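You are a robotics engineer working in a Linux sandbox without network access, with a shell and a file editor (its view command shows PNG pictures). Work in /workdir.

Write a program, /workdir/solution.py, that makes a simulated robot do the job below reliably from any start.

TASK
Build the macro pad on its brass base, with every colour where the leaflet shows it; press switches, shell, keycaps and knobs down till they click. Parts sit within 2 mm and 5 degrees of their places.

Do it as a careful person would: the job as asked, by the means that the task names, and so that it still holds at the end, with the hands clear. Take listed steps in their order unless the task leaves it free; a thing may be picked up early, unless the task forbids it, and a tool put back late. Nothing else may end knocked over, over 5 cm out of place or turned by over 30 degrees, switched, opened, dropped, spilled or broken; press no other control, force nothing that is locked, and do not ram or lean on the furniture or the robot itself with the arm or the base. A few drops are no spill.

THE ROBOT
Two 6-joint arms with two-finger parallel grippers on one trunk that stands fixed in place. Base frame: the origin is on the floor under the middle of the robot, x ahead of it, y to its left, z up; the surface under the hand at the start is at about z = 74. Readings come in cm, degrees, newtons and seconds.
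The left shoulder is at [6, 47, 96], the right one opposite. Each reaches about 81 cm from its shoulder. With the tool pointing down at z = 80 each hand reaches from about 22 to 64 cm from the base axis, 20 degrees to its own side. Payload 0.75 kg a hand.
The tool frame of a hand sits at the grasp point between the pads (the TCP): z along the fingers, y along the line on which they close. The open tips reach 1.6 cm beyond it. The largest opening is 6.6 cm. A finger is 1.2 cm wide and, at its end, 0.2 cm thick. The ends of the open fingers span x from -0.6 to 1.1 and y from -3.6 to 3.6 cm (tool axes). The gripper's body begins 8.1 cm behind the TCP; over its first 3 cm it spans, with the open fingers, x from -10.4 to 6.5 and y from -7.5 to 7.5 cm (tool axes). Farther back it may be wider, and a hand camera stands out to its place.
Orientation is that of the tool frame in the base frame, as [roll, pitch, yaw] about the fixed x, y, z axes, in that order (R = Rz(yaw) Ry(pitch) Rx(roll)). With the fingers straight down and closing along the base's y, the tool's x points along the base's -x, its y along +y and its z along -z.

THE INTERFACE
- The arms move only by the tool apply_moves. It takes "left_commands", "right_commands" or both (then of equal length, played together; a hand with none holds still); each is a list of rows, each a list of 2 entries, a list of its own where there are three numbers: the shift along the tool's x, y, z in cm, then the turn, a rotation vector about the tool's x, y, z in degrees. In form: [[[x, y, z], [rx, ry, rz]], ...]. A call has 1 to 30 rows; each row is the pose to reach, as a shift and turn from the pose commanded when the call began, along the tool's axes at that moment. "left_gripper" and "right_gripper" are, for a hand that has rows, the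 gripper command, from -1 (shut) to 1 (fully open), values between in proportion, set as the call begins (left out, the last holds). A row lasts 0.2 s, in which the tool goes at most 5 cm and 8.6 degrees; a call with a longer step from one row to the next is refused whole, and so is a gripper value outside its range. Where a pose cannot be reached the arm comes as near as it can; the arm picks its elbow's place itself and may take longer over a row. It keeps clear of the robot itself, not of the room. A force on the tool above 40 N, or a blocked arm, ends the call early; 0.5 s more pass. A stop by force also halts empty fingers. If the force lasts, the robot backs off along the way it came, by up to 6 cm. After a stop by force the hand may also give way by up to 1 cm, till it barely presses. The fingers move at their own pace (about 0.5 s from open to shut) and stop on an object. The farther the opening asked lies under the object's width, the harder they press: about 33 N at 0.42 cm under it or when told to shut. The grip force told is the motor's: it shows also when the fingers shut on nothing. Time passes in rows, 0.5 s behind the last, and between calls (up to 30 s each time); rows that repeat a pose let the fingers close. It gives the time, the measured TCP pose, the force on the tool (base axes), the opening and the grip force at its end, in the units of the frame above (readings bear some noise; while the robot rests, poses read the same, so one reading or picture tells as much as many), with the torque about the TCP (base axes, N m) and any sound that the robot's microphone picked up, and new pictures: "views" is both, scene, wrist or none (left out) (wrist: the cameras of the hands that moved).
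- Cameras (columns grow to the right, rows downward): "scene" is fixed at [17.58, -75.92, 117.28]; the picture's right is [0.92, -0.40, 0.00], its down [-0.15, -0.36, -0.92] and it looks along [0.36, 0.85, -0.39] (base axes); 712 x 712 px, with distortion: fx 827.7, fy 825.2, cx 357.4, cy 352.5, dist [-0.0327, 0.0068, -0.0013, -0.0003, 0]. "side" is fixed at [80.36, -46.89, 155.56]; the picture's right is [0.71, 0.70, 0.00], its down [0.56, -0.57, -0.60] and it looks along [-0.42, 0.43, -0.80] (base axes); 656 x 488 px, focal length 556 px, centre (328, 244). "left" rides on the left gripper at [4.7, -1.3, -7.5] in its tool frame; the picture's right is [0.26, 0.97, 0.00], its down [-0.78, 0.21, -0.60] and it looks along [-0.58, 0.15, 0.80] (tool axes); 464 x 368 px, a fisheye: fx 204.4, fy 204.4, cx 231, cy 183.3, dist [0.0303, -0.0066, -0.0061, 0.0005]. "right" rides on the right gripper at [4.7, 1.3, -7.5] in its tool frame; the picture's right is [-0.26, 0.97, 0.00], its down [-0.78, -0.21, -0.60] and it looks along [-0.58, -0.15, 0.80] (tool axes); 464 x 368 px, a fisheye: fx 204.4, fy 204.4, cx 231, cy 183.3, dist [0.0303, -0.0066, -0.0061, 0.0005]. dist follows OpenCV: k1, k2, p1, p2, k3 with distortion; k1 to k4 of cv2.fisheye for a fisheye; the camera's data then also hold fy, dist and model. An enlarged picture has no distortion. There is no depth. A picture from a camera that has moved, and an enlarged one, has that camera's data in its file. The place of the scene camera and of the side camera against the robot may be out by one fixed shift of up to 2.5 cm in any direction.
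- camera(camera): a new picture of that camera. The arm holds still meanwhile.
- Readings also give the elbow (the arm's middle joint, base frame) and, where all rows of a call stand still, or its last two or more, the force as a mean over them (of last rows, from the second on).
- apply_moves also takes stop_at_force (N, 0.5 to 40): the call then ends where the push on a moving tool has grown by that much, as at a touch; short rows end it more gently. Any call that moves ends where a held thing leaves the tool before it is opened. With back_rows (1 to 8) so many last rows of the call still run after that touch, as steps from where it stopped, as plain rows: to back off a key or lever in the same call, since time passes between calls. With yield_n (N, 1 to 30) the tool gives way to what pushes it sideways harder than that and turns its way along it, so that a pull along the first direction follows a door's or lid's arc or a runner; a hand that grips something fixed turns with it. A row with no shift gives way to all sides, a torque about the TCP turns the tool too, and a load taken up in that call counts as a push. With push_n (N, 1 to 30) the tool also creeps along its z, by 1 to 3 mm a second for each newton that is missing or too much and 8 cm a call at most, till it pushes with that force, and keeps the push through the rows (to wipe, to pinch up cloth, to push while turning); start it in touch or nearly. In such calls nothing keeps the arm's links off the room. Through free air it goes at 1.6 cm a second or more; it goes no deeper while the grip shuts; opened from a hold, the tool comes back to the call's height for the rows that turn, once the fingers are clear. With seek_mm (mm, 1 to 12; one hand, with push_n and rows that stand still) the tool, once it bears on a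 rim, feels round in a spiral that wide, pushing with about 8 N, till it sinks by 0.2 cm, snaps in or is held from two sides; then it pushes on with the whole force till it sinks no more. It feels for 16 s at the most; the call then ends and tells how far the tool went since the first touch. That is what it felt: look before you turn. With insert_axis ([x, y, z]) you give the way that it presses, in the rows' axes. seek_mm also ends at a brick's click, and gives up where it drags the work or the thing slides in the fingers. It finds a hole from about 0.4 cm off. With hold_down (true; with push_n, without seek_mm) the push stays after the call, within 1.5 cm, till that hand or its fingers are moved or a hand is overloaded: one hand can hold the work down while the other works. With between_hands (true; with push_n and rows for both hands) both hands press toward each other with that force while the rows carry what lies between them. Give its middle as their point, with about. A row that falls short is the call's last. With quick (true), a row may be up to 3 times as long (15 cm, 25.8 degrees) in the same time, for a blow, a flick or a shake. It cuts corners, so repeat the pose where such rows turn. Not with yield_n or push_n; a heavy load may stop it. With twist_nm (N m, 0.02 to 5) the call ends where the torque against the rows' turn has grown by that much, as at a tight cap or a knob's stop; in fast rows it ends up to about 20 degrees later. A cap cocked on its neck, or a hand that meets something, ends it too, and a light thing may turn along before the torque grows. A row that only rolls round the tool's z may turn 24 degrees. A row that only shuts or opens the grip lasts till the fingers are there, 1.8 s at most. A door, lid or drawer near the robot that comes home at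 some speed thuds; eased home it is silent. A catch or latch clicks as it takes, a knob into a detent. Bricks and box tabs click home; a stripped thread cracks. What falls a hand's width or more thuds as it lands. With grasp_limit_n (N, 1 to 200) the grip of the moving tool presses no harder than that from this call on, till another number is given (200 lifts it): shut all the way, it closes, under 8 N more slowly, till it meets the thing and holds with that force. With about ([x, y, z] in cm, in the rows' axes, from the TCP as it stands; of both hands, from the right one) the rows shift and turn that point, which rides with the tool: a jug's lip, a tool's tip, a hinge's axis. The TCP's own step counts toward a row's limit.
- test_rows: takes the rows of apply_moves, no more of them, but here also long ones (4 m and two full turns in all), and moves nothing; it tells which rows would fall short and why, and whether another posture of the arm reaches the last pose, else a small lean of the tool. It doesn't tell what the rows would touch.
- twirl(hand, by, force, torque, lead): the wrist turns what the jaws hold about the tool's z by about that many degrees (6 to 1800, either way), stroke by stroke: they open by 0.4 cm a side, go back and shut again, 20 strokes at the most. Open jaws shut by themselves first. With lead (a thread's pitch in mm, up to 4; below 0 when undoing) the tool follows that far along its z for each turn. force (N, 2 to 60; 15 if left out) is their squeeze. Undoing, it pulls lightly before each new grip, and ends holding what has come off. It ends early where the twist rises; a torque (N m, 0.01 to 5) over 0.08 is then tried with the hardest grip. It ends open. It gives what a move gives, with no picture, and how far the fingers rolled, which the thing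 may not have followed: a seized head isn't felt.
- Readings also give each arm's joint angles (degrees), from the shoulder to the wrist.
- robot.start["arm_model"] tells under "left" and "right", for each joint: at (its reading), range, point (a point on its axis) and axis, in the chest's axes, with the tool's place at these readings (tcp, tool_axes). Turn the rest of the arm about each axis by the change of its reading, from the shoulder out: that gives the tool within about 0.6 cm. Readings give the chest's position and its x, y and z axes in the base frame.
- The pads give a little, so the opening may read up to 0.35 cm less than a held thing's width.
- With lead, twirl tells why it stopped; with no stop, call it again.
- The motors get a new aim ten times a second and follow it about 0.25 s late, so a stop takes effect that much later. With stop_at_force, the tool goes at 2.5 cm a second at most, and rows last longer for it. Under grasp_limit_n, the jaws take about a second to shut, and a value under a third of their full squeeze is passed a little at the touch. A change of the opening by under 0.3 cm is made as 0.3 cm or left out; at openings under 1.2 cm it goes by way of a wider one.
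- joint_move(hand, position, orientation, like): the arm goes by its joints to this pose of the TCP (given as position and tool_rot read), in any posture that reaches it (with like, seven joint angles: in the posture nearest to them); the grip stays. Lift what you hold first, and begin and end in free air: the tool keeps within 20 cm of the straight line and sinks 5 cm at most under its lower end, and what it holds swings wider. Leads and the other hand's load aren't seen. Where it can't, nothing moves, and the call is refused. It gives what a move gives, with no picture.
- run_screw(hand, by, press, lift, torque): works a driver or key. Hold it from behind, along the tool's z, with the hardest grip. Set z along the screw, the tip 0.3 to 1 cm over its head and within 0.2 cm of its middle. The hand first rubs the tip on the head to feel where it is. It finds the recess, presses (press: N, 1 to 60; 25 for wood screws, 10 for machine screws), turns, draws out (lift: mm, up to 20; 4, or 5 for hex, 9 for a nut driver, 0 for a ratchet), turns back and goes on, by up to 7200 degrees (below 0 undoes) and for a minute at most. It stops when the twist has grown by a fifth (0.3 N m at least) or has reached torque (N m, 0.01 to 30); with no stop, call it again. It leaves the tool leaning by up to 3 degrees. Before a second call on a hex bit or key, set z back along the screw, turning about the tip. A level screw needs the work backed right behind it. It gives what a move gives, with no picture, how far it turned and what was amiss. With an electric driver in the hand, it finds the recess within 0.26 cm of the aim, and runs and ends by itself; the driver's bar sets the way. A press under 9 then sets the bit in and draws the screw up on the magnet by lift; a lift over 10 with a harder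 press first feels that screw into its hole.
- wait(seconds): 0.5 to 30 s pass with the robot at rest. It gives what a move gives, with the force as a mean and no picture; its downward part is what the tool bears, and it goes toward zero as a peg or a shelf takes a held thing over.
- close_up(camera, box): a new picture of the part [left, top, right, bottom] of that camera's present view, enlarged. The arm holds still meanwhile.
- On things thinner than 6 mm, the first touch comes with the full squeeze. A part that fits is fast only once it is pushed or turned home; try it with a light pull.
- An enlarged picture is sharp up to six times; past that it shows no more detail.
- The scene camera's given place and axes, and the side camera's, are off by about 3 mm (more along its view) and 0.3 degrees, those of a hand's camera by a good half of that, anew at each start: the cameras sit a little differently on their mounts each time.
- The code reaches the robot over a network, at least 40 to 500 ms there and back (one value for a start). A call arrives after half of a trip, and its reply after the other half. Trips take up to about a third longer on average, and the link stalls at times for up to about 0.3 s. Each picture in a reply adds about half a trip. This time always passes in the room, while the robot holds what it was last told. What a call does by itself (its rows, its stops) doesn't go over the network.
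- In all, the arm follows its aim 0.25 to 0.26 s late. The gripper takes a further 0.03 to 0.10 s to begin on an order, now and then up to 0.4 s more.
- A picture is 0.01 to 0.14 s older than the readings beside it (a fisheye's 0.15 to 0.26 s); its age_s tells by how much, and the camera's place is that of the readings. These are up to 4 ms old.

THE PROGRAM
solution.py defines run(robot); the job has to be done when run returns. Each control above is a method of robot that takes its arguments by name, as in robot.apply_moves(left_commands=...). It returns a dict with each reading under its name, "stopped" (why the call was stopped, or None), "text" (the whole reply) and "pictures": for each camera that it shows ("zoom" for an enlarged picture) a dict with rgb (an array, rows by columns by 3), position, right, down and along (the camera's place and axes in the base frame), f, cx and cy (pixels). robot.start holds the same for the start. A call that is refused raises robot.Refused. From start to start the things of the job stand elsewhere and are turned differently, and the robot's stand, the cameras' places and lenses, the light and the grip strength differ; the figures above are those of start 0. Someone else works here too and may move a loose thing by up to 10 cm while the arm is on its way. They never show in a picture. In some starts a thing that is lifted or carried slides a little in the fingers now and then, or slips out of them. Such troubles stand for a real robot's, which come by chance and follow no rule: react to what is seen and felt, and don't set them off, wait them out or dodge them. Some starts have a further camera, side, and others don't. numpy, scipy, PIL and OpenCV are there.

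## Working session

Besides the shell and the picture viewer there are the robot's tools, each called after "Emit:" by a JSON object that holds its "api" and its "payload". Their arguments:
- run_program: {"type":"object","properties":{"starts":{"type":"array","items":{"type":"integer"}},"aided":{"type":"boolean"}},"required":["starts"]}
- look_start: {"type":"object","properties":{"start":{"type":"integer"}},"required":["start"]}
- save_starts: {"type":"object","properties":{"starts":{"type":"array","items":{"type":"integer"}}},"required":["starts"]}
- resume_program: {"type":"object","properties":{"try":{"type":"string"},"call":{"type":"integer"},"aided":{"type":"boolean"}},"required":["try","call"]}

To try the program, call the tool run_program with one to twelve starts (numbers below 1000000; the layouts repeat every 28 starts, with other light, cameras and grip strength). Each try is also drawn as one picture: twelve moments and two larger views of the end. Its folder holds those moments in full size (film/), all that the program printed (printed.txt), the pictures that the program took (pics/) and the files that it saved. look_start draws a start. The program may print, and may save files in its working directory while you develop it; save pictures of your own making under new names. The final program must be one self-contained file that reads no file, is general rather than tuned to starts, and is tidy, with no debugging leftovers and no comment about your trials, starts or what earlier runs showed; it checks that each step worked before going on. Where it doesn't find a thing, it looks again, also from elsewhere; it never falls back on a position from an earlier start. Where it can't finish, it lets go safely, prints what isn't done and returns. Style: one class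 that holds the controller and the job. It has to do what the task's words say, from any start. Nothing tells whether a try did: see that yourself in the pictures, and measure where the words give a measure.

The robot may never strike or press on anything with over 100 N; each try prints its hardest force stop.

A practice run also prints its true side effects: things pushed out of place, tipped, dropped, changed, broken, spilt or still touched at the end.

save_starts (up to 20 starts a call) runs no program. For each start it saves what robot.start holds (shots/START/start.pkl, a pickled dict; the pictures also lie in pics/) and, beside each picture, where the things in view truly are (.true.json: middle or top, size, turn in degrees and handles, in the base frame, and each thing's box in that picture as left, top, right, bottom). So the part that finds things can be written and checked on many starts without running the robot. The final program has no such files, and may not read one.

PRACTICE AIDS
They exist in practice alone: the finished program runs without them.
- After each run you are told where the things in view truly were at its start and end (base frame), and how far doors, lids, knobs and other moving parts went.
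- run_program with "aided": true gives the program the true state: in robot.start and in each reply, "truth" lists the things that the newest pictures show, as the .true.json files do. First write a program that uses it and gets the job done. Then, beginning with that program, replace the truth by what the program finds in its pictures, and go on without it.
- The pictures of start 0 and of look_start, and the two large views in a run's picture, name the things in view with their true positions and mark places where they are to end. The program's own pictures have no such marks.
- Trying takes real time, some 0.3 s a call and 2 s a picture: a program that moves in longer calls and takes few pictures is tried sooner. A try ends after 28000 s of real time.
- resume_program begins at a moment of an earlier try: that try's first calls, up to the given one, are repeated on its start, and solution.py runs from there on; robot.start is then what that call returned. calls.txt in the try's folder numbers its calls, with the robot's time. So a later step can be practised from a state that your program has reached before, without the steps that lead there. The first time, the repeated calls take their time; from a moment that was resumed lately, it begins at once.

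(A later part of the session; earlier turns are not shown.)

```bash
cd /workdir && wc -l src/*.py && cat build.sh
```

```text
   10 src/00_head.py
  178 src/10_geometry.py
  138 src/20_parts.py
  273 src/30_vision.py
   71 src/35_arm.py
  743 src/40_builder.py
 1413 total
#!/bin/bash
# build.sh [extra files] -> solution.py
cd /workdir; for f in src/[0-4]*.py; do cat $f | sed -e :a -e '/^\n*$/{$d;N;ba' -e '}'; echo; echo; done > solution.py; cat "$@" >> solution.py; python3 -m py_compile solution.py
```

```bash
cd /workdir && cat src/00_head.py src/10_geometry.py src/20_parts.py
```

```text
"""Builds the macro pad on its brass base."""
from types import SimpleNamespace

import cv2
import numpy as np
from scipy.spatial import ConvexHull
from scipy.spatial.transform import Rotation

PIXEL_CENTRE = 0.5

# ---------------------------------------------------------------- frames

def frame(p=(0, 0, 0), turn=(0, 0, 0)):
    """Rigid transform from a place (cm) and a rotation vector (degrees)."""
    T = np.eye(4)
    T[:3, :3] = Rotation.from_rotvec(turn, degrees=True).as_matrix()
    T[:3, 3] = p
    return T


def inv(T):
    out = np.eye(4)
    out[:3, :3] = T[:3, :3].T
    out[:3, 3] = -T[:3, :3].T @ T[:3, 3]
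    return out


def apply(T, points):
    return np.asarray(points, float) @ T[:3, :3].T + T[:3, 3]


def turn_of(T):
    return Rotation.from_matrix(T[:3, :3]).as_rotvec(degrees=True)


def yaw_of(T):
    return np.degrees(np.arctan2(T[1, 0], T[0, 0]))


def tilt_of(T):
    return np.degrees(np.arccos(np.clip(T[2, 2], -1, 1)))


def wrap(angle):
    return (angle + 180) % 360 - 180


def shifted(T, by):
    return frame(by) @ T


def levelled(T, z):
    return frame((*T[:2, 3], z), (0, 0, yaw_of(T)))


def apart(a, b):
    """Distance between two places, seen from above."""
    return np.hypot(a[0] - b[0], a[1] - b[1])


def unit(v):
    return v / (np.linalg.norm(v, axis=-1, keepdims=True) + 1e-12)


# ---------------------------------------------------------------- shapes
# A shape is a set of convex solids, which hide what lies behind them, and of
# points along its edges. An edge point is a row of: place, direction, the
# normals of the two faces that meet there, 1 for a crease or 0 for an edge
# that shows in outline only, and the length of edge that the point stands for.

def shape(*pieces):
    return SimpleNamespace(edges=np.vstack([np.zeros((0, 14))] + [p.edges for p in pieces]),
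                           solids=[s for p in pieces for s in p.solids])


def edge_points(a, b, n1, n2, crease, step):
    length = np.linalg.norm(b - a)
    if length < 1e-4:
        return np.zeros((0, 14))
    n = max(1, int(np.ceil(length / step - 0.013)))
    places = a + np.outer((np.arange(n) + 0.5) / n, b - a)
    return np.hstack([places, np.tile(np.r_[(b - a) / length, n1, n2, crease, length / n], (n, 1))])


def solid(points):
    points = np.asarray(points, float)
    planes = np.unique(np.round(ConvexHull(points).equations, 4), axis=0)
    middle = (points.min(0) + points.max(0)) / 2
    hull = SimpleNamespace(planes=planes, middle=middle, radius=np.linalg.norm(points - middle, axis=1).max())
    return SimpleNamespace(edges=np.zeros((0, 14)), solids=[hull])


def block(xs, ys, zs):
    return solid([(x, y, z) for x in xs for y in ys for z in zs])


def outline(z, hx, hy, r, at=(0, 0)):
    """Corners of a rounded rectangle; with r = hx = hy it is a circle."""
    angles = np.radians(np.linspace(0, 90, 7))
    quarters = [np.c_[sx * (hx - r) + r * np.cos(angles + k * np.pi / 2),
                      sy * (hy - r) + r * np.sin(angles + k * np.pi / 2)]
                for k, (sx, sy) in enumerate([(1, 1), (-1, 1), (-1, -1), (1, -1)])]
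    flat = np.vstack(quarters) + at
    return np.c_[flat, np.full(len(flat), z)]


def body(rings, creases, sharp=0, step=0.1, hides=True):
    """Convex body through anticlockwise rings of corners, from the lowest ring to the highest."""
    rings = np.array(rings, float)
    rings = rings[:, np.linalg.norm(np.roll(rings, -1, 1) - rings, axis=2).max(0) > 1e-4]
    ahead = np.roll(rings, -1, 1)
    sides = unit(np.cross(ahead[1:] - rings[:-1], rings[1:] - ahead[:-1]))
    cap = np.tile([0, 0, 1.0], (1, rings.shape[1], 1))
    faces = np.concatenate([-cap, sides, cap])
    rows = []
    for k, crease in enumerate(creases):
        for i in range(rings.shape[1]):
            rows.append(edge_points(rings[k, i], ahead[k, i], faces[k, i], faces[k + 1, i], crease, step))
            if k:
                rows.append(edge_points(rings[k - 1, i], rings[k, i], faces[k, i - 1], faces[k, i], sharp, step))
    return SimpleNamespace(edges=np.vstack(rows), solids=solid(rings.reshape(-1, 3)).solids if hides else [])


def loft(levels, at=(0, 0), step=0.1, hides=True):
    """Convex body through level outlines, each (z, half x, half y, corner radius, crease)."""
    return body([outline(*level[:4], at) for level in levels], [level[4] for level in levels], 0, step, hides)


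def slab(z0, z1, hx, hy, r, at=(0, 0), step=0.1, foot=1, hides=True):
    return loft([(z0, hx, hy, r, foot), (z1, hx, hy, r, 1)], at, step, hides)


def drawn(corners, step=0.1):
    """Closed line on a face that looks up: the rim of a hole or a printed mark."""
    corners, up = np.asarray(corners, float), np.array([0, 0, 1.0])
    rows = [edge_points(a, b, up, up, 1, step) for a, b in zip(corners, np.roll(corners, -1, 0))]
    return SimpleNamespace(edges=np.vstack(rows), solids=[])


def moved(form, T):
    edges = form.edges.copy()
    edges[:, :3] = apply(T, edges[:, :3])
    for k in (3, 6, 9):
        edges[:, k:k + 3] = edges[:, k:k + 3] @ T[:3, :3].T
    return SimpleNamespace(edges=edges, solids=[
        SimpleNamespace(planes=s.planes @ inv(T), middle=apply(T, s.middle), radius=s.radius) for s in form.solids])


def hidden(form, eye, points):
    """Which points the solids of a shape hide from an eye, all in the shape's frame."""
    out = np.zeros(len(points), bool)
    rays = points - eye
    length = np.linalg.norm(rays, axis=1)
    rays = rays / length[:, None]
    for s in form.solids:
        reach = s.middle - eye
        near = np.flatnonzero(~out & (reach @ reach - (rays @ reach) ** 2 < s.radius ** 2))
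        if len(near):
            slope = rays[near] @ s.planes[:, :3].T
            cross = -(s.planes[:, :3] @ eye + s.planes[:, 3] + 0.006) / np.where(np.abs(slope) < 1e-9, 1e-9, slope)
            enter = np.where(slope < 0, cross, 0).max(1)
            leave = np.minimum(np.where(slope >= 0, cross, np.inf).min(1), length[near])
            out[near[enter < leave]] = True
    return out


def clearance(form, points):
    """About how far the nearest of the points lies outside the solids of a shape."""
    return min((points @ s.planes[:, :3].T + s.planes[:, 3]).max(1).min() for s in form.solids)


def doubt_of(shift, turn):
    """Covariance of a pose that may be off by about these amounts (cm, degrees) along and about its own axes."""
    return np.diag(np.r_[np.broadcast_to(shift, 3), np.broadcast_to(turn, 3)] ** 2.0)


def lever(T):
    """How a small shift and turn of a frame that stands at T show in the frame around it."""
    out = np.zeros((6, 6))
    out[:3, :3] = out[3:, 3:] = T[:3, :3]
    out[:3, 3:] = np.radians(np.cross(np.eye(3), T[:3, 3])) @ T[:3, :3]
    return out


def change_of(T):
    return np.r_[T[:3, 3], turn_of(T)]


# ---------------------------------------------------------------- the hand and the parts

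def finger_shape(opening):
    """Both fingers in the tool frame: two wedges, and blocks for their knuckles."""
    pieces = []
    for side in (1, -1):
        rings = []
        for z, x0, x1, y0, y1 in ((-3.48, -1.92, 1.84, 0.5, 2.41), (1.52, -0.11, 0.88, 0.007, 0.195)):
            ya, yb = sorted([side * (opening / 2 + y0), side * (opening / 2 + y1)])
            rings.append([(x0, ya, z), (x1, ya, z), (x1, yb, z), (x0, yb, z)])
        pieces.append(body(rings, [0, 1], sharp=1))
        knuckle = ((0.6, -3.2), (2.0, -3.2), (3.2, -4.9), (3.3, -6.3), (2.3, -7.3), (0.6, -7.3))
        pieces.append(solid([(x, side * (opening / 2 + y), z) for x, z in knuckle for y in (0.48, 2.7)]))
        pieces.append(block((-3.2, 2.0), (side * (opening / 2 + 0.48), side * (opening / 2 + 2.7)), (-8, -3.4)))
    return shape(*pieces, block((-10.4, 2.0), (-7.5, 7.5), (-11, -7.9)))



# A part's own frame has z up from its underside. On the pad, x runs from the keys to the knobs.
PITCH = 1.905
SLOTS = [-6.4 + PITCH * k for k in range(5)]
SHAFTS = [3.9, 6.7]
PINS = [(-8.0, -1.2), (8.0, -1.2)]
FINE = 0.05


def ring(z, r, at=(0, 0), step=0.1):
    return drawn(outline(z, r, r, r, at), step)


def post(levels, at=(0, 0), step=0.1):
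    """Round body through levels of (z, radius, crease)."""
    return loft([(z, r, r, r, crease) for z, r, crease in levels], at, step)


def fourfold(z, corners):
    """Printed mark made of a quarter's corners, repeated round the middle."""
    turns = [(1, 0), (0, 1), (-1, 0), (0, -1)]
    return drawn([(c * x - s * y, s * x + c * y, z) for c, s in turns for x, y in corners], FINE)


def base_shape():
    posts = [(x, y) for x in (-8, 8) for y in (-1.2, 1.2)] + [(0, -1.4), (0, 1.4)]
    return shape(loft([(0.16, 9.1, 2.6, 0.45, 1), (1.04, 9.1, 2.6, 0.45, 0), (1.09, 9.05, 2.55, 0.4, 1)]),
                 *[post([(1.09, 0.41, 1), (1.5, 0.41, 1)], at) for at in posts],
                 *[post([(1.5, 0.19, 0), (1.97, 0.19, 0), (2.3, 0.04, 0)], at) for at in PINS])


def board_shape():
    return shape(slab(0, 0.16, 8.6, 2.1, 0.3, foot=0),
                 *[ring(0.16, r, at) for at in PINS for r in (0.22, 0.373)],
                 *[ring(0.16, 0.22, (x, 0)) for x in SLOTS],
                 *[slab(0.16, 0.76, 0.58, 0.58, 0.02, (x, 0)) for x in SHAFTS],
                 *[post([(0.76, 0.305, 0), (2.17, 0.305, 0), (2.35, 0.2, 1)], (x, 0)) for x in SHAFTS])


def plate_shape():
    return shape(slab(0.35, 0.5, 8.6, 2.1, 0.3, foot=0), block((-8.5, 8.5), (-2, 2), (0.02, 0.35)),
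                 *[ring(0.5, 0.22, at) for at in PINS],
                 *[drawn(outline(0.5, 0.71, 0.71, 0.01, (x, 0))) for x in SLOTS + SHAFTS])


def shell_shape():
    return shape(slab(0, 1.6, 9.1, 2.6, 0.45), drawn(outline(1.6, 4.81, 1.02, 0.02, (SLOTS[2], 0))),
                 *[ring(1.6, 0.44, (x, 0)) for x in SHAFTS])


def switch_shape():
    return shape(loft([(0, 0.6, 0.6, 0.05, 1), (0.15, 0.69, 0.69, 0.05, 0), (0.5, 0.69, 0.69, 0.05, 0)], step=FINE),
                 slab(0.5, 0.607, 0.78, 0.78, 0.02, step=FINE),
                 loft([(0.607, 0.695, 0.695, 0.09, 1), (1.12, 0.641, 0.641, 0.09, 1), (1.18, 0.58, 0.58, 0.06, 0)],
                      step=FINE),
                 slab(1.18, 1.52, 0.2, 0.062, 0.01, step=FINE, foot=0),
                 slab(1.18, 1.52, 0.062, 0.2, 0.01, step=FINE, foot=0),
                 drawn(outline(1.18, 0.34, 0.34, 0.01), FINE))


def keycap_shape(colour):
    top = 1.175
    mark = {"red": ring(top, 0.35, step=FINE),
            "yellow": fourfold(top, [(0.46, 0), (0.11, 0.11)]),
            "green": fourfold(top, [(0.41, -0.1), (0.41, 0.1), (0.1, 0.1)]),
            "blue": fourfold(top, [(0.41, 0)]),
            "grey": fourfold(top, [(0.295, 0.295)])}[colour]
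    return shape(loft([(0, 0.904, 0.904, 0.08, 1), (0.522, 0.884, 0.884, 0.09, 0), (1.1, 0.755, 0.755, 0.21, 0),
                       (top, 0.653, 0.653, 0.17, 0)], step=FINE), mark)


def knob_shape():
    return post([(0, 0.942, 1), (1.4, 0.942, 1), (1.49, 0.851, 1)], step=FINE)


def tray_shape(hx, hy, rails):
    """A floor with a rim round it and rails on it, each rail given by its spans in x and y."""
    rims = [((s * hx, s * (hx - 0.3)), (-hy, hy)) for s in (1, -1)] + [((-hx, hx), (s * hy, s * (hy - 0.3))) for s in (1, -1)]
    return shape(slab(0, 1.4, hx, hy, 0.6, step=0.3, hides=False), block((-hx, hx), (-hy, hy), (0, 0.4)),
                 *[block(*rim, (0, 1.4)) for rim in rims], *[block(*rail, (0, 1.2)) for rail in rails])


# Each colour as the logarithms of red and blue over green, and of its brightness over the table's.
TONES = {"teal": (-0.83, 0.01, -0.3), "orange": (0.53, -0.59, 0), "purple": (0.37, 0.68, -0.2), "pink": (0.43, 0.21, 0),
         "white": (0, 0, 0.05), "red": (0.68, 0, 0), "yellow": (0.09, -0.79, 0.1), "green": (-0.53, -0.35, -0.2),
         "blue": (-0.24, 0.46, 0), "grey": (0, 0.03, -0.2), "gold": (0.13, -0.42, -0.1), "silver": (0, 0, -0.1),
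         "brass": (0.24, -0.77, -0.15), "cream": (0.03, -0.03, 0.15), "black": (0, 0, -0.9)}

# half: half its length and width; corner: their radius; face: height of the outline that shows from above;
# rest: how high above the table it usually lies; period: the turn after which it looks the same;
# good: the least score that a fit of its shape must have; tips: height of the fingertips that hold it;
# squeeze: their force; seat: its height on the base; entry: how far above that it starts to mate;
# free: how near to its seat it must slide unforced; button: where a fingertip presses it till it clicks.
KINDS = {name: dict(zip("half corner face rest period good tips squeeze seat entry free button".split(), row))
         for name, *row in [
    ("base", (9.1, 2.6), 0.45, 1.0, 0.0, 360, 0.5, 0.5, 200, 0.0, 0.0, 0.0, None),
    ("case tray", (11.75, 12.75), 0.6, 1.2, 0.0, 180, 0.55, 0.75, 200, 0.0, 0.0, 0.0, None),
    ("key tray", (11.75, 8.75), 0.6, 1.2, 0.0, 180, 0.55, 0.75, 200, 0.0, 0.0, 0.0, None),
    ("board", (8.6, 2.1), 0.3, 0.2, 1.2, 360, 0.55, -0.35, 200, 1.5, 0.8, 0.3, None),
    ("plate", (8.6, 2.1), 0.3, 0.5, 1.2, 360, 0.6, -0.15, 200, 1.66, 2.2, 0.4, None),
    ("switch", (0.78, 0.78), 0.1, 0.7, 1.2, 90, 0.4, 0.36, 15, 1.66, 0.8, 0.38, (0, 0, 1.52)),
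    ("shell", (9.1, 2.6), 0.45, 1.5, 1.2, 360, 0.6, 0.65, 200, 1.1, 2.8, 0.6, (0, -1.8, 1.6)),
    ("keycap", (0.9, 0.9), 0.1, 0.5, 0.4, 90, 0.5, 0.22, 20, 2.76, 0.45, 0.4, (0, 0, 1.17)),
    ("knob", (0.95, 0.95), 0.95, 1.0, 0.4, 0, 0.42, 0.55, 200, 2.88, 1.0, 0.65, (0, 0, 1.5))]}


def things_of_the_job():
    """The base, the two trays, and then the parts in the leaflet's order, each at its place along the base."""
    switches = zip(("teal", "orange", "purple", "pink", "white"), SLOTS)
    keycaps = zip(("red", "yellow", "green", "blue", "grey"), SLOTS)
    rows = [("brass", "base", base_shape(), 0),
            ("black", "case tray", tray_shape(11.75, 12.75, [((x - 0.3, x + 0.3), (-11.8, 11.8)) for x in (-5, 5)]), 0),
            ("black", "key tray", tray_shape(11.75, 8.75, [((-9.9, 9.9), (4.4, 5.6))]), 0),
            ("green", "board", board_shape(), 0), ("silver", "plate", plate_shape(), 0),
            *[(colour, "switch", switch_shape(), x) for colour, x in switches], ("cream", "shell", shell_shape(), 0),
            *[(colour, "keycap", keycap_shape(colour), x) for colour, x in keycaps],
            *[(colour, "knob", knob_shape(), x) for colour, x in zip(("gold", "silver"), SHAFTS)]]
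    return [SimpleNamespace(name=f"{colour} {kind}", colour=colour, kind=kind, form=form, pose=None, known=False,
                            small=KINDS[kind]["half"][0] < 2, top=form.edges[:, 2].max(), hauled=np.zeros(3),
                            place=frame((x, 0, KINDS[kind]["seat"])), **KINDS[kind])
            for colour, kind, form, x in rows]
```

```bash
cd /workdir && cat src/30_vision.py
```

```text
# ---------------------------------------------------------------- pictures

def view_of(picture):
    """A picture with its camera's place and the colour slopes that edges are sought in."""
    T = np.eye(4)
    T[:3, :3] = Rotation.from_matrix(np.array([picture[k] for k in ("right", "down", "along")]).T).as_matrix()
    T[:3, 3] = picture["position"]
    rgb = np.ascontiguousarray(picture["rgb"], np.uint8)
    return SimpleNamespace(rgb=rgb, T=T, f=np.array([picture["f"], picture.get("fy", picture["f"])], float),
                           c=np.array([picture["cx"], picture["cy"]], float) - PIXEL_CENTRE,
                           model=picture.get("model"), dist=picture.get("dist"), slopes=None)


def halved(view):
    rows, columns = (n // 2 for n in view.rgb.shape[:2])
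    rgb = cv2.resize(view.rgb[:2 * rows, :2 * columns], (columns, rows), interpolation=cv2.INTER_AREA)
    return SimpleNamespace(**{**vars(view), "rgb": rgb, "f": view.f / 2, "c": (view.c - 0.5) / 2, "slopes": None})


def project(view, points):
    """Pixels of points given in the camera's own frame."""
    x, y, z = np.moveaxis(points, -1, 0)
    if view.model == "fisheye":
        rho = np.hypot(x, y) + 1e-9
        theta = np.arctan2(rho, z)
        scale = np.minimum(theta, 1.4)
        scale = theta * (1 + sum(k * scale ** (2 * i + 2) for i, k in enumerate(view.dist))) / rho
        x, y = x * scale, y * scale
    else:
        z = np.maximum(z, 1e-3)
        x, y = x / z, y / z
        if view.model == "radial":
            k1, k2, p1, p2, k3 = view.dist
            r = np.minimum(x * x + y * y, 1.0)
            s = 1 + k1 * r + k2 * r ** 2 + k3 * r ** 3
            x, y = x * s + 2 * p1 * x * y + p2 * (r + 2 * x * x), y * s + p1 * (r + 2 * y * y) + 2 * p2 * x * y
    return np.stack([x, y], -1) * view.f + view.c


def in_picture(view, pixels, margin=4):
    rows, columns = view.rgb.shape[:2]
    inside = (pixels > margin).all(-1) & (pixels < np.array([columns, rows]) - 1 - margin).all(-1)
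    if view.model == "fisheye":
        inside &= np.linalg.norm(pixels - view.c, axis=-1) < columns * 0.475
    return inside


def sample(image, pixels):
    pixels = pixels.astype(np.float32)
    return cv2.remap(image, pixels[..., 0], pixels[..., 1], cv2.INTER_LINEAR, borderMode=cv2.BORDER_REPLICATE)


def slopes_of(view):
    if view.slopes is None:
        light = cv2.GaussianBlur(view.rgb.astype(np.float32), (0, 0), 0.9)
        level = np.sqrt(light + 6)
        grey = level.mean(2, keepdims=True)
        level = grey + 1.6 * (level - grey)
        view.slopes = [cv2.Sobel(level, cv2.CV_32F, *d, ksize=3) / 8 for d in ((1, 0), (0, 1))]
    return view.slopes


def seen_edges(view, form, pose, others, gap=4.0):
    """Edge points of a shape that a view should show, about `gap` pixels apart.

    Gives their rows in form.edges, pixels, picture normals, how they move along
    these normals as the shape shifts and turns (cm, degrees), and their weights.
    """
    to_camera = inv(view.T) @ pose
    eye = inv(to_camera)[:3, 3]
    e = form.edges
    look = unit(eye - e[:, :3])
    a, b = (look * e[:, 6:9]).sum(1), (look * e[:, 9:12]).sum(1)
    rows = np.flatnonzero((a * b < 0) | ((e[:, 12] > 0) & (np.minimum(a, b) > 0.05)))
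    rows = rows[in_picture(view, project(view, apply(to_camera, e[rows, :3])))]
    places = e[rows, :3]
    pixels = project(view, apply(to_camera, places))
    shift = np.stack([project(view, apply(to_camera, places + 0.01 * d)) - pixels for d in np.eye(3)], -1) / 0.01
    along = np.einsum("nij,nj->ni", shift, e[rows, 3:6])
    length = np.linalg.norm(along, axis=1) * e[rows, 13]
    keep = np.diff(np.floor(np.cumsum(np.r_[0, length]) / gap)) > 0
    keep[keep] = ~hidden(form, eye, places[keep])
    for other, other_pose in others:
        T = inv(other_pose) @ pose
        keep[keep] = ~hidden(other, apply(T, eye), apply(T, places[keep]))
    normal = unit(along[keep])[:, ::-1] * [1, -1]
    move = np.einsum("ni,nij->nj", normal, shift[keep])
    move = np.hstack([move, np.radians(np.cross(places[keep], move))])
    return SimpleNamespace(rows=rows[keep], pixels=pixels[keep], normal=normal, move=move,
                           weight=np.clip(length[keep] / gap, 1, 2))


def edge_peaks(view, points, reach, most=6):
    """The likeliest picture edges across each point: their offsets in pixels and strengths (0 to 1)."""
    offsets = np.arange(-reach - 1, reach + 2)
    along = points.normal[:, ::-1] * [-1, 1]
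    line = points.pixels[:, None] + offsets[None, :, None] * points.normal[:, None]
    gx, gy = (sum(sample(g, line + k * along[:, None]) for k in (-1.5, 0, 1.5)) / 3 for g in slopes_of(view))
    nx, ny = points.normal[:, 0, None, None], points.normal[:, 1, None, None]
    across = np.sqrt(((gx * nx + gy * ny) ** 2).mean(2))
    askew = ((gx * ny - gy * nx) ** 2).mean(2)[:, 1:-1]
    left, mid, right = across[:, :-2], across[:, 1:-1], across[:, 2:]
    strength = (0.75 * mid ** 2 / (mid ** 2 + 0.13 ** 2) + 0.25 * mid / (mid + 0.6)) \
        * np.exp(-askew / (mid ** 2 + 1e-6) / 0.25) * ((mid > left) & (mid >= right))
    strength *= in_picture(view, line[:, 1:-1], 1)
    place = offsets[1:-1] + np.clip(0.5 * (right - left) / (2 * mid - left - right + 1e-9), -0.5, 0.5)
    best = np.argsort(-strength, 1)[:, :most]
    return np.take_along_axis(place, best, 1), np.take_along_axis(strength, best, 1)


def best_shift(move, weight, place, strength, root, rng):
    """Small change of pose that lays most edge points on picture edges, by narrowing random search.

    The change is root @ u, with u expected to be about normal.
    """
    gain = move @ root
    spread = np.sqrt((gain ** 2).sum(1))
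    reach = int(np.abs(place).max()) + 2
    grid = np.arange(-reach, reach + 0.25, 0.5, dtype=np.float32)
    gaps = (grid[None, None] - place[:, :, None].astype(np.float32)) ** 2
    first = np.arange(len(move)) * len(grid)
    pool = np.zeros((1, gain.shape[1]))
    blur = max(1.0, float(np.median(spread)) * 0.35)
    size = 1.2
    for level in range(9):
        table = (strength[:, :, None].astype(np.float32) * np.exp(gaps / (-2 * blur ** 2))).max(1)
        table[:, [0, -1]] = 0
        table = (table - table.mean(1, keepdims=True) * 0.5) * weight[:, None]
        count = 1500 if level == 0 else 500
        noise = rng.normal(size=(count, gain.shape[1]))
        if level:
            stiff = np.eye(gain.shape[1]) / size ** 2 + gain.T @ gain / (len(gain) * blur ** 2) * 3
            noise = noise @ np.linalg.cholesky(np.linalg.inv(stiff)).T
        tries = np.vstack([pool, pool[rng.integers(len(pool), size=count)] + noise * (1 if level else size)])
        cell = np.clip(((tries @ gain.T + reach) * 2 + 0.5).astype(np.int32), 0, len(grid) - 1)
        score = table.ravel()[cell + first].sum(1) / weight.sum() - 0.004 * (tries ** 2).sum(1)
        pool = tries[np.argsort(-score)[:max(4, 40 - 6 * level)]]
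        blur, size = max(1.0, blur * 0.7), size * 0.85
    return root @ pool[0]


def fit(views, form, pose, doubt, others=(), seed=0):
    """Pose of a shape that best lays its edges on those in the views.

    `doubt` is the covariance of the first guess, as a shift and turn in the shape's
    own frame. Gives the pose, its covariance, the share of the edge points that
    found an edge (`score`), and how many more did than would by chance (`evidence`).
    """
    rng, guess = np.random.default_rng(seed), pose
    root = np.linalg.cholesky(doubt)
    belief = np.linalg.inv(doubt)
    for narrow in (1.0, 0.3, 0.1, 0.0, 0.0):
        seen = [(v, seen_edges(v, form, pose, others)) for v in views]
        seen = [(v, s) for v, s in seen if len(s.rows)]
        if sum(len(s.rows) for _, s in seen) < 12:
            return SimpleNamespace(pose=guess, doubt=doubt, score=0.0, evidence=0.0)
        spreads = [narrow * np.median(np.linalg.norm(s.move @ root, axis=1)) for _, s in seen]
        if 0 < narrow < 1 and max(spreads) < 1.5:
            continue
        for k, (view, points) in enumerate(seen):
            while spreads[k] > 20 and len(points.rows) > 30:
                view, spreads[k] = halved(view), spreads[k] / 2
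                points = seen_edges(view, form, pose, others)
            seen[k] = view, points
        seen = [(v, s) for v, s in seen if len(s.rows)]
        move = np.vstack([s.move for _, s in seen])
        weight = np.concatenate([s.weight for _, s in seen])
        back = inv(pose) @ guess
        mean = np.r_[back[:3, 3], turn_of(back)]
        reach = int(np.clip(3 * max(spreads) + 4, 4, 64))
        peaks = [edge_peaks(v, s, reach, 9 if reach > 20 else 4) for v, s in seen]
        place, strength = (np.vstack(p) for p in zip(*peaks))
        change = np.zeros(6)
        if narrow:
            few = slice(None, None, 1 + len(move) // 300)
            change = best_shift(move[few], weight[few], place[few], strength[few], root * narrow, rng)
        for blur in (1.5, 1.2, 1.0, 0.8, 0.8, 0.8):
            miss = place - (move @ change)[:, None]
            like = strength * np.exp(-0.5 * (miss / blur) ** 2)
            share = like / (like.sum(1, keepdims=True) + 0.15)
            pull = share.sum(1) * weight * min(1.0, 60 / weight.sum()) / 0.7 ** 2
            aim = (share * place).sum(1) / (share.sum(1) + 1e-9)
            info = belief + (move.T * pull) @ move
            change = np.linalg.solve(info, belief @ mean + move.T @ (pull * aim))
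        pose = pose @ frame(change[:3], change[3:])
    found = (strength * np.exp(-0.5 * ((place - (move @ change)[:, None]) / 1.2) ** 2)).max(1)
    return SimpleNamespace(pose=pose, doubt=np.linalg.inv(info), score=found @ weight / weight.sum(),
                           evidence=(found - 0.25) @ weight)


def tone_of(rgb):
    light = np.log(rgb.astype(np.float32) + 12)
    return np.stack([light[..., 0] - light[..., 1], light[..., 2] - light[..., 1], light.max(-1)], -1)


def likeness(tone, colour):
    """How nearly tones, measured against the table's, match a colour (0 to 1)."""
    want = np.array(TONES[colour])
    hue = ((tone[..., :2] - want[:2]) ** 2).sum(-1) / (0.13 + 0.25 * np.hypot(*want[:2])) ** 2
    return np.exp(-0.5 * (hue + ((tone[..., 2] - want[2]) / 0.45) ** 2))


def shown(view, points, others):
    """Pixels of points in the room, and which of them the view shows."""
    pixels = project(view, apply(inv(view.T), points))
    seen = in_picture(view, pixels, 2)
    for form, pose in others:
        seen[seen] = ~hidden(form, apply(inv(pose), view.T[:3, 3]), apply(inv(pose), points[seen]))
    return pixels, seen


def level_grid(middle, reach, cell):
    steps = np.arange(-int(reach / cell), int(reach / cell) + 1) * cell
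    return np.stack(np.meshgrid(steps, steps, [0]), -1)[:, :, 0] + middle


def table_tone(view, middle, others):
    """Tone of the bare table round a point: most of what lies there is grey, and the table is the lighter part."""
    pixels, seen = shown(view, level_grid(middle, 22, 0.5), others)
    tone = tone_of(sample(view.rgb, pixels)[seen])
    return np.r_[np.median(tone[:, :2], 0), np.percentile(tone[:, 2], 75)]


def sightings(view, thing, middle, white, others, most=4):
    """Scores and level poses of the likeliest places of a thing round a point of the table, by outline and colour."""
    size = np.hypot(*thing.half)
    cell = np.clip(size / 35, 0.13, 0.35)
    grid = level_grid(middle + (0, 0, thing.rest + thing.face), 18 + size, cell)
    pixels, seen = shown(view, grid, others)
    plan = sample(cv2.GaussianBlur(view.rgb.astype(np.float32), (0, 0), 0.3 + 2 * cell), pixels)
    seen = cv2.erode(seen.astype(np.float32), np.ones((5, 5)))
    gx, gy = (cv2.Sobel(np.sqrt(plan + 6), cv2.CV_32F, *d, ksize=3) / 8 for d in ((1, 0), (0, 1)))
    power = (gx ** 2 + gy ** 2).mean(2) + 0.25 ** 2
    layers = [seen * layer for layer in ((gx ** 2 - gy ** 2).mean(2) / power, (2 * gx * gy).mean(2) / power,
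                                         likeness(tone_of(plan) - white, thing.colour))]
    rim = drawn(outline(0, *thing.half, thing.corner), cell / 2).edges
    reach = int(size / cell) + 3
    best, yaws = np.zeros(seen.shape), np.zeros(seen.shape)
    for yaw in np.arange(0, min(max(thing.period, 1), 180), np.degrees(2 * cell / size)):
        turn = frame(turn=(0, 0, yaw))
        cells = np.round(apply(turn, rim[:, :3])[:, :2] / cell).astype(np.int32) + reach
        twice = 2 * (np.arctan2(rim[:, 4], rim[:, 3]) + np.radians(yaw + 90))
        masks = np.zeros((3, 2 * reach + 1, 2 * reach + 1), np.float32)
        np.add.at(masks[0], (cells[:, 1], cells[:, 0]), np.cos(twice) / len(rim))
        np.add.at(masks[1], (cells[:, 1], cells[:, 0]), np.sin(twice) / len(rim))
        cv2.fillConvexPoly(masks[2], cv2.convexHull(cells), 1)
        masks[2] /= masks[2].sum()
        across, aslant, colour = (cv2.filter2D(layer.astype(np.float32), -1, mask, borderType=cv2.BORDER_CONSTANT)
                                  for layer, mask in zip(layers, masks))
        score = cv2.GaussianBlur(across + aslant, (0, 0), 0.7) * colour
        yaws[score > best] = yaw
        best = np.maximum(best, score)
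    found = []
    while len(found) < most and best.max() > max([0.1] + [score / 2.5 for score, _ in found]):
        k = np.unravel_index(best.argmax(), best.shape)
        found.append((best[k], frame(grid[k] - (0, 0, thing.face), (0, 0, yaws[k]))))
        best[np.linalg.norm(grid - grid[k], axis=2) < 1.5 * min(thing.half)] = 0
    return found


def colour_seen(views, thing, pose, white, others, colours):
    """Which of some colours a thing has, judged where it doesn't glare."""
    pixels = []
    for view in views:
        mask = np.zeros(view.rgb.shape[:2], np.uint8)
        rim = seen_edges(view, thing.form, pose, others).pixels
        if len(rim) > 2:
            cv2.fillConvexPoly(mask, cv2.convexHull(rim.astype(np.int32)), 1)
            pixels.append(view.rgb[cv2.erode(mask, np.ones((7, 7))) > 0])
    pixels = np.vstack(pixels)
    weight = np.where(pixels.max(1) < 235, 1, 0.05)
    hue = (weight @ tone_of(pixels) / (weight.sum() + 1e-9) - white)[:2]
    return min(colours, key=lambda colour: np.linalg.norm(hue - 0.8 * np.array(TONES[colour][:2])))
```

```bash
cd /workdir && cat src/35_arm.py
```

```text
# ---------------------------------------------------------------- arms

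JOINTS = [0, 1, 3, 4, 5, 6]
DOWN = frame(turn=(180, 0, 0))


def tool_of(reading, hand):
    T = frame(reading[hand + "_position"])
    T[:3, :3] = Rotation.from_euler("xyz", reading[hand + "_tool_rot"], degrees=True).as_matrix()
    return T


def upright(p, yaw):
    """Tool pointing down at p, with its x axis (the camera's side) at that yaw."""
    return frame(p, (0, 0, yaw)) @ DOWN


def chain_of(start, hand):
    model = start["arm_model"][hand]
    chest = np.array(start["chest position"])
    tool = frame(chest + model["tcp"])
    tool[:3, :3] = Rotation.from_matrix(np.array(model["tool_axes"]).T).as_matrix()
    at, limits, points, axes = (np.array(model[key], float)[JOINTS] for key in ("at", "range", "point", "axis"))
    axes = unit(axes)
    return SimpleNamespace(at=at, limits=limits, points=points + chest, axes=axes, tool=tool,
                           skews=np.cross(np.eye(3), axes[:, None]))


def forward(chain, joints):
    """Tool pose, and how it shifts (cm) and turns (degrees) for a degree of each joint."""
    T, axes, points = np.eye(4), [], []
    for axis, point, skew, angle in zip(chain.axes, chain.points, chain.skews, np.radians(joints - chain.at)):
        axes.append(T[:3, :3] @ axis)
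        points.append(apply(T, point))
        link = np.eye(4)
        link[:3, :3] += np.sin(angle) * skew + (1 - np.cos(angle)) * skew @ skew
        link[:3, 3] = point - link[:3, :3] @ point
        T = T @ link
    T = T @ chain.tool
    return T, np.hstack([np.radians(np.cross(axes, T[:3, 3] - points)), axes]).T


def gap(T, goal):
    """Shift and turn from one pose to another, in the base's axes."""
    return np.r_[goal[:3, 3] - T[:3, 3], turn_of(goal @ inv(T))]


def backward(chain, goal, joints):
    """Joint angles near the given ones that reach a pose, or None."""
    for _ in range(25):
        T, rates = forward(chain, joints)
        miss = gap(T, goal)
        if np.abs(miss).max() < 1e-4:
            return joints
        step = np.linalg.solve(rates.T @ rates + 1e-7 * np.eye(6), rates.T @ miss)
        joints = joints + step * min(1.0, 20 / np.abs(step).max())
    return None


def between(T, goal, share):
    way = gap(T, goal) * share
    out = frame(turn=way[3:]) @ T
    out[:3, 3] = T[:3, 3] + way[:3]
    return out


def steps_for(T, goal, length, angle):
    way = gap(T, goal)
    return int(np.ceil(max(np.linalg.norm(way[:3]) / length, np.linalg.norm(way[3:]) / angle, 0.5)))
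```

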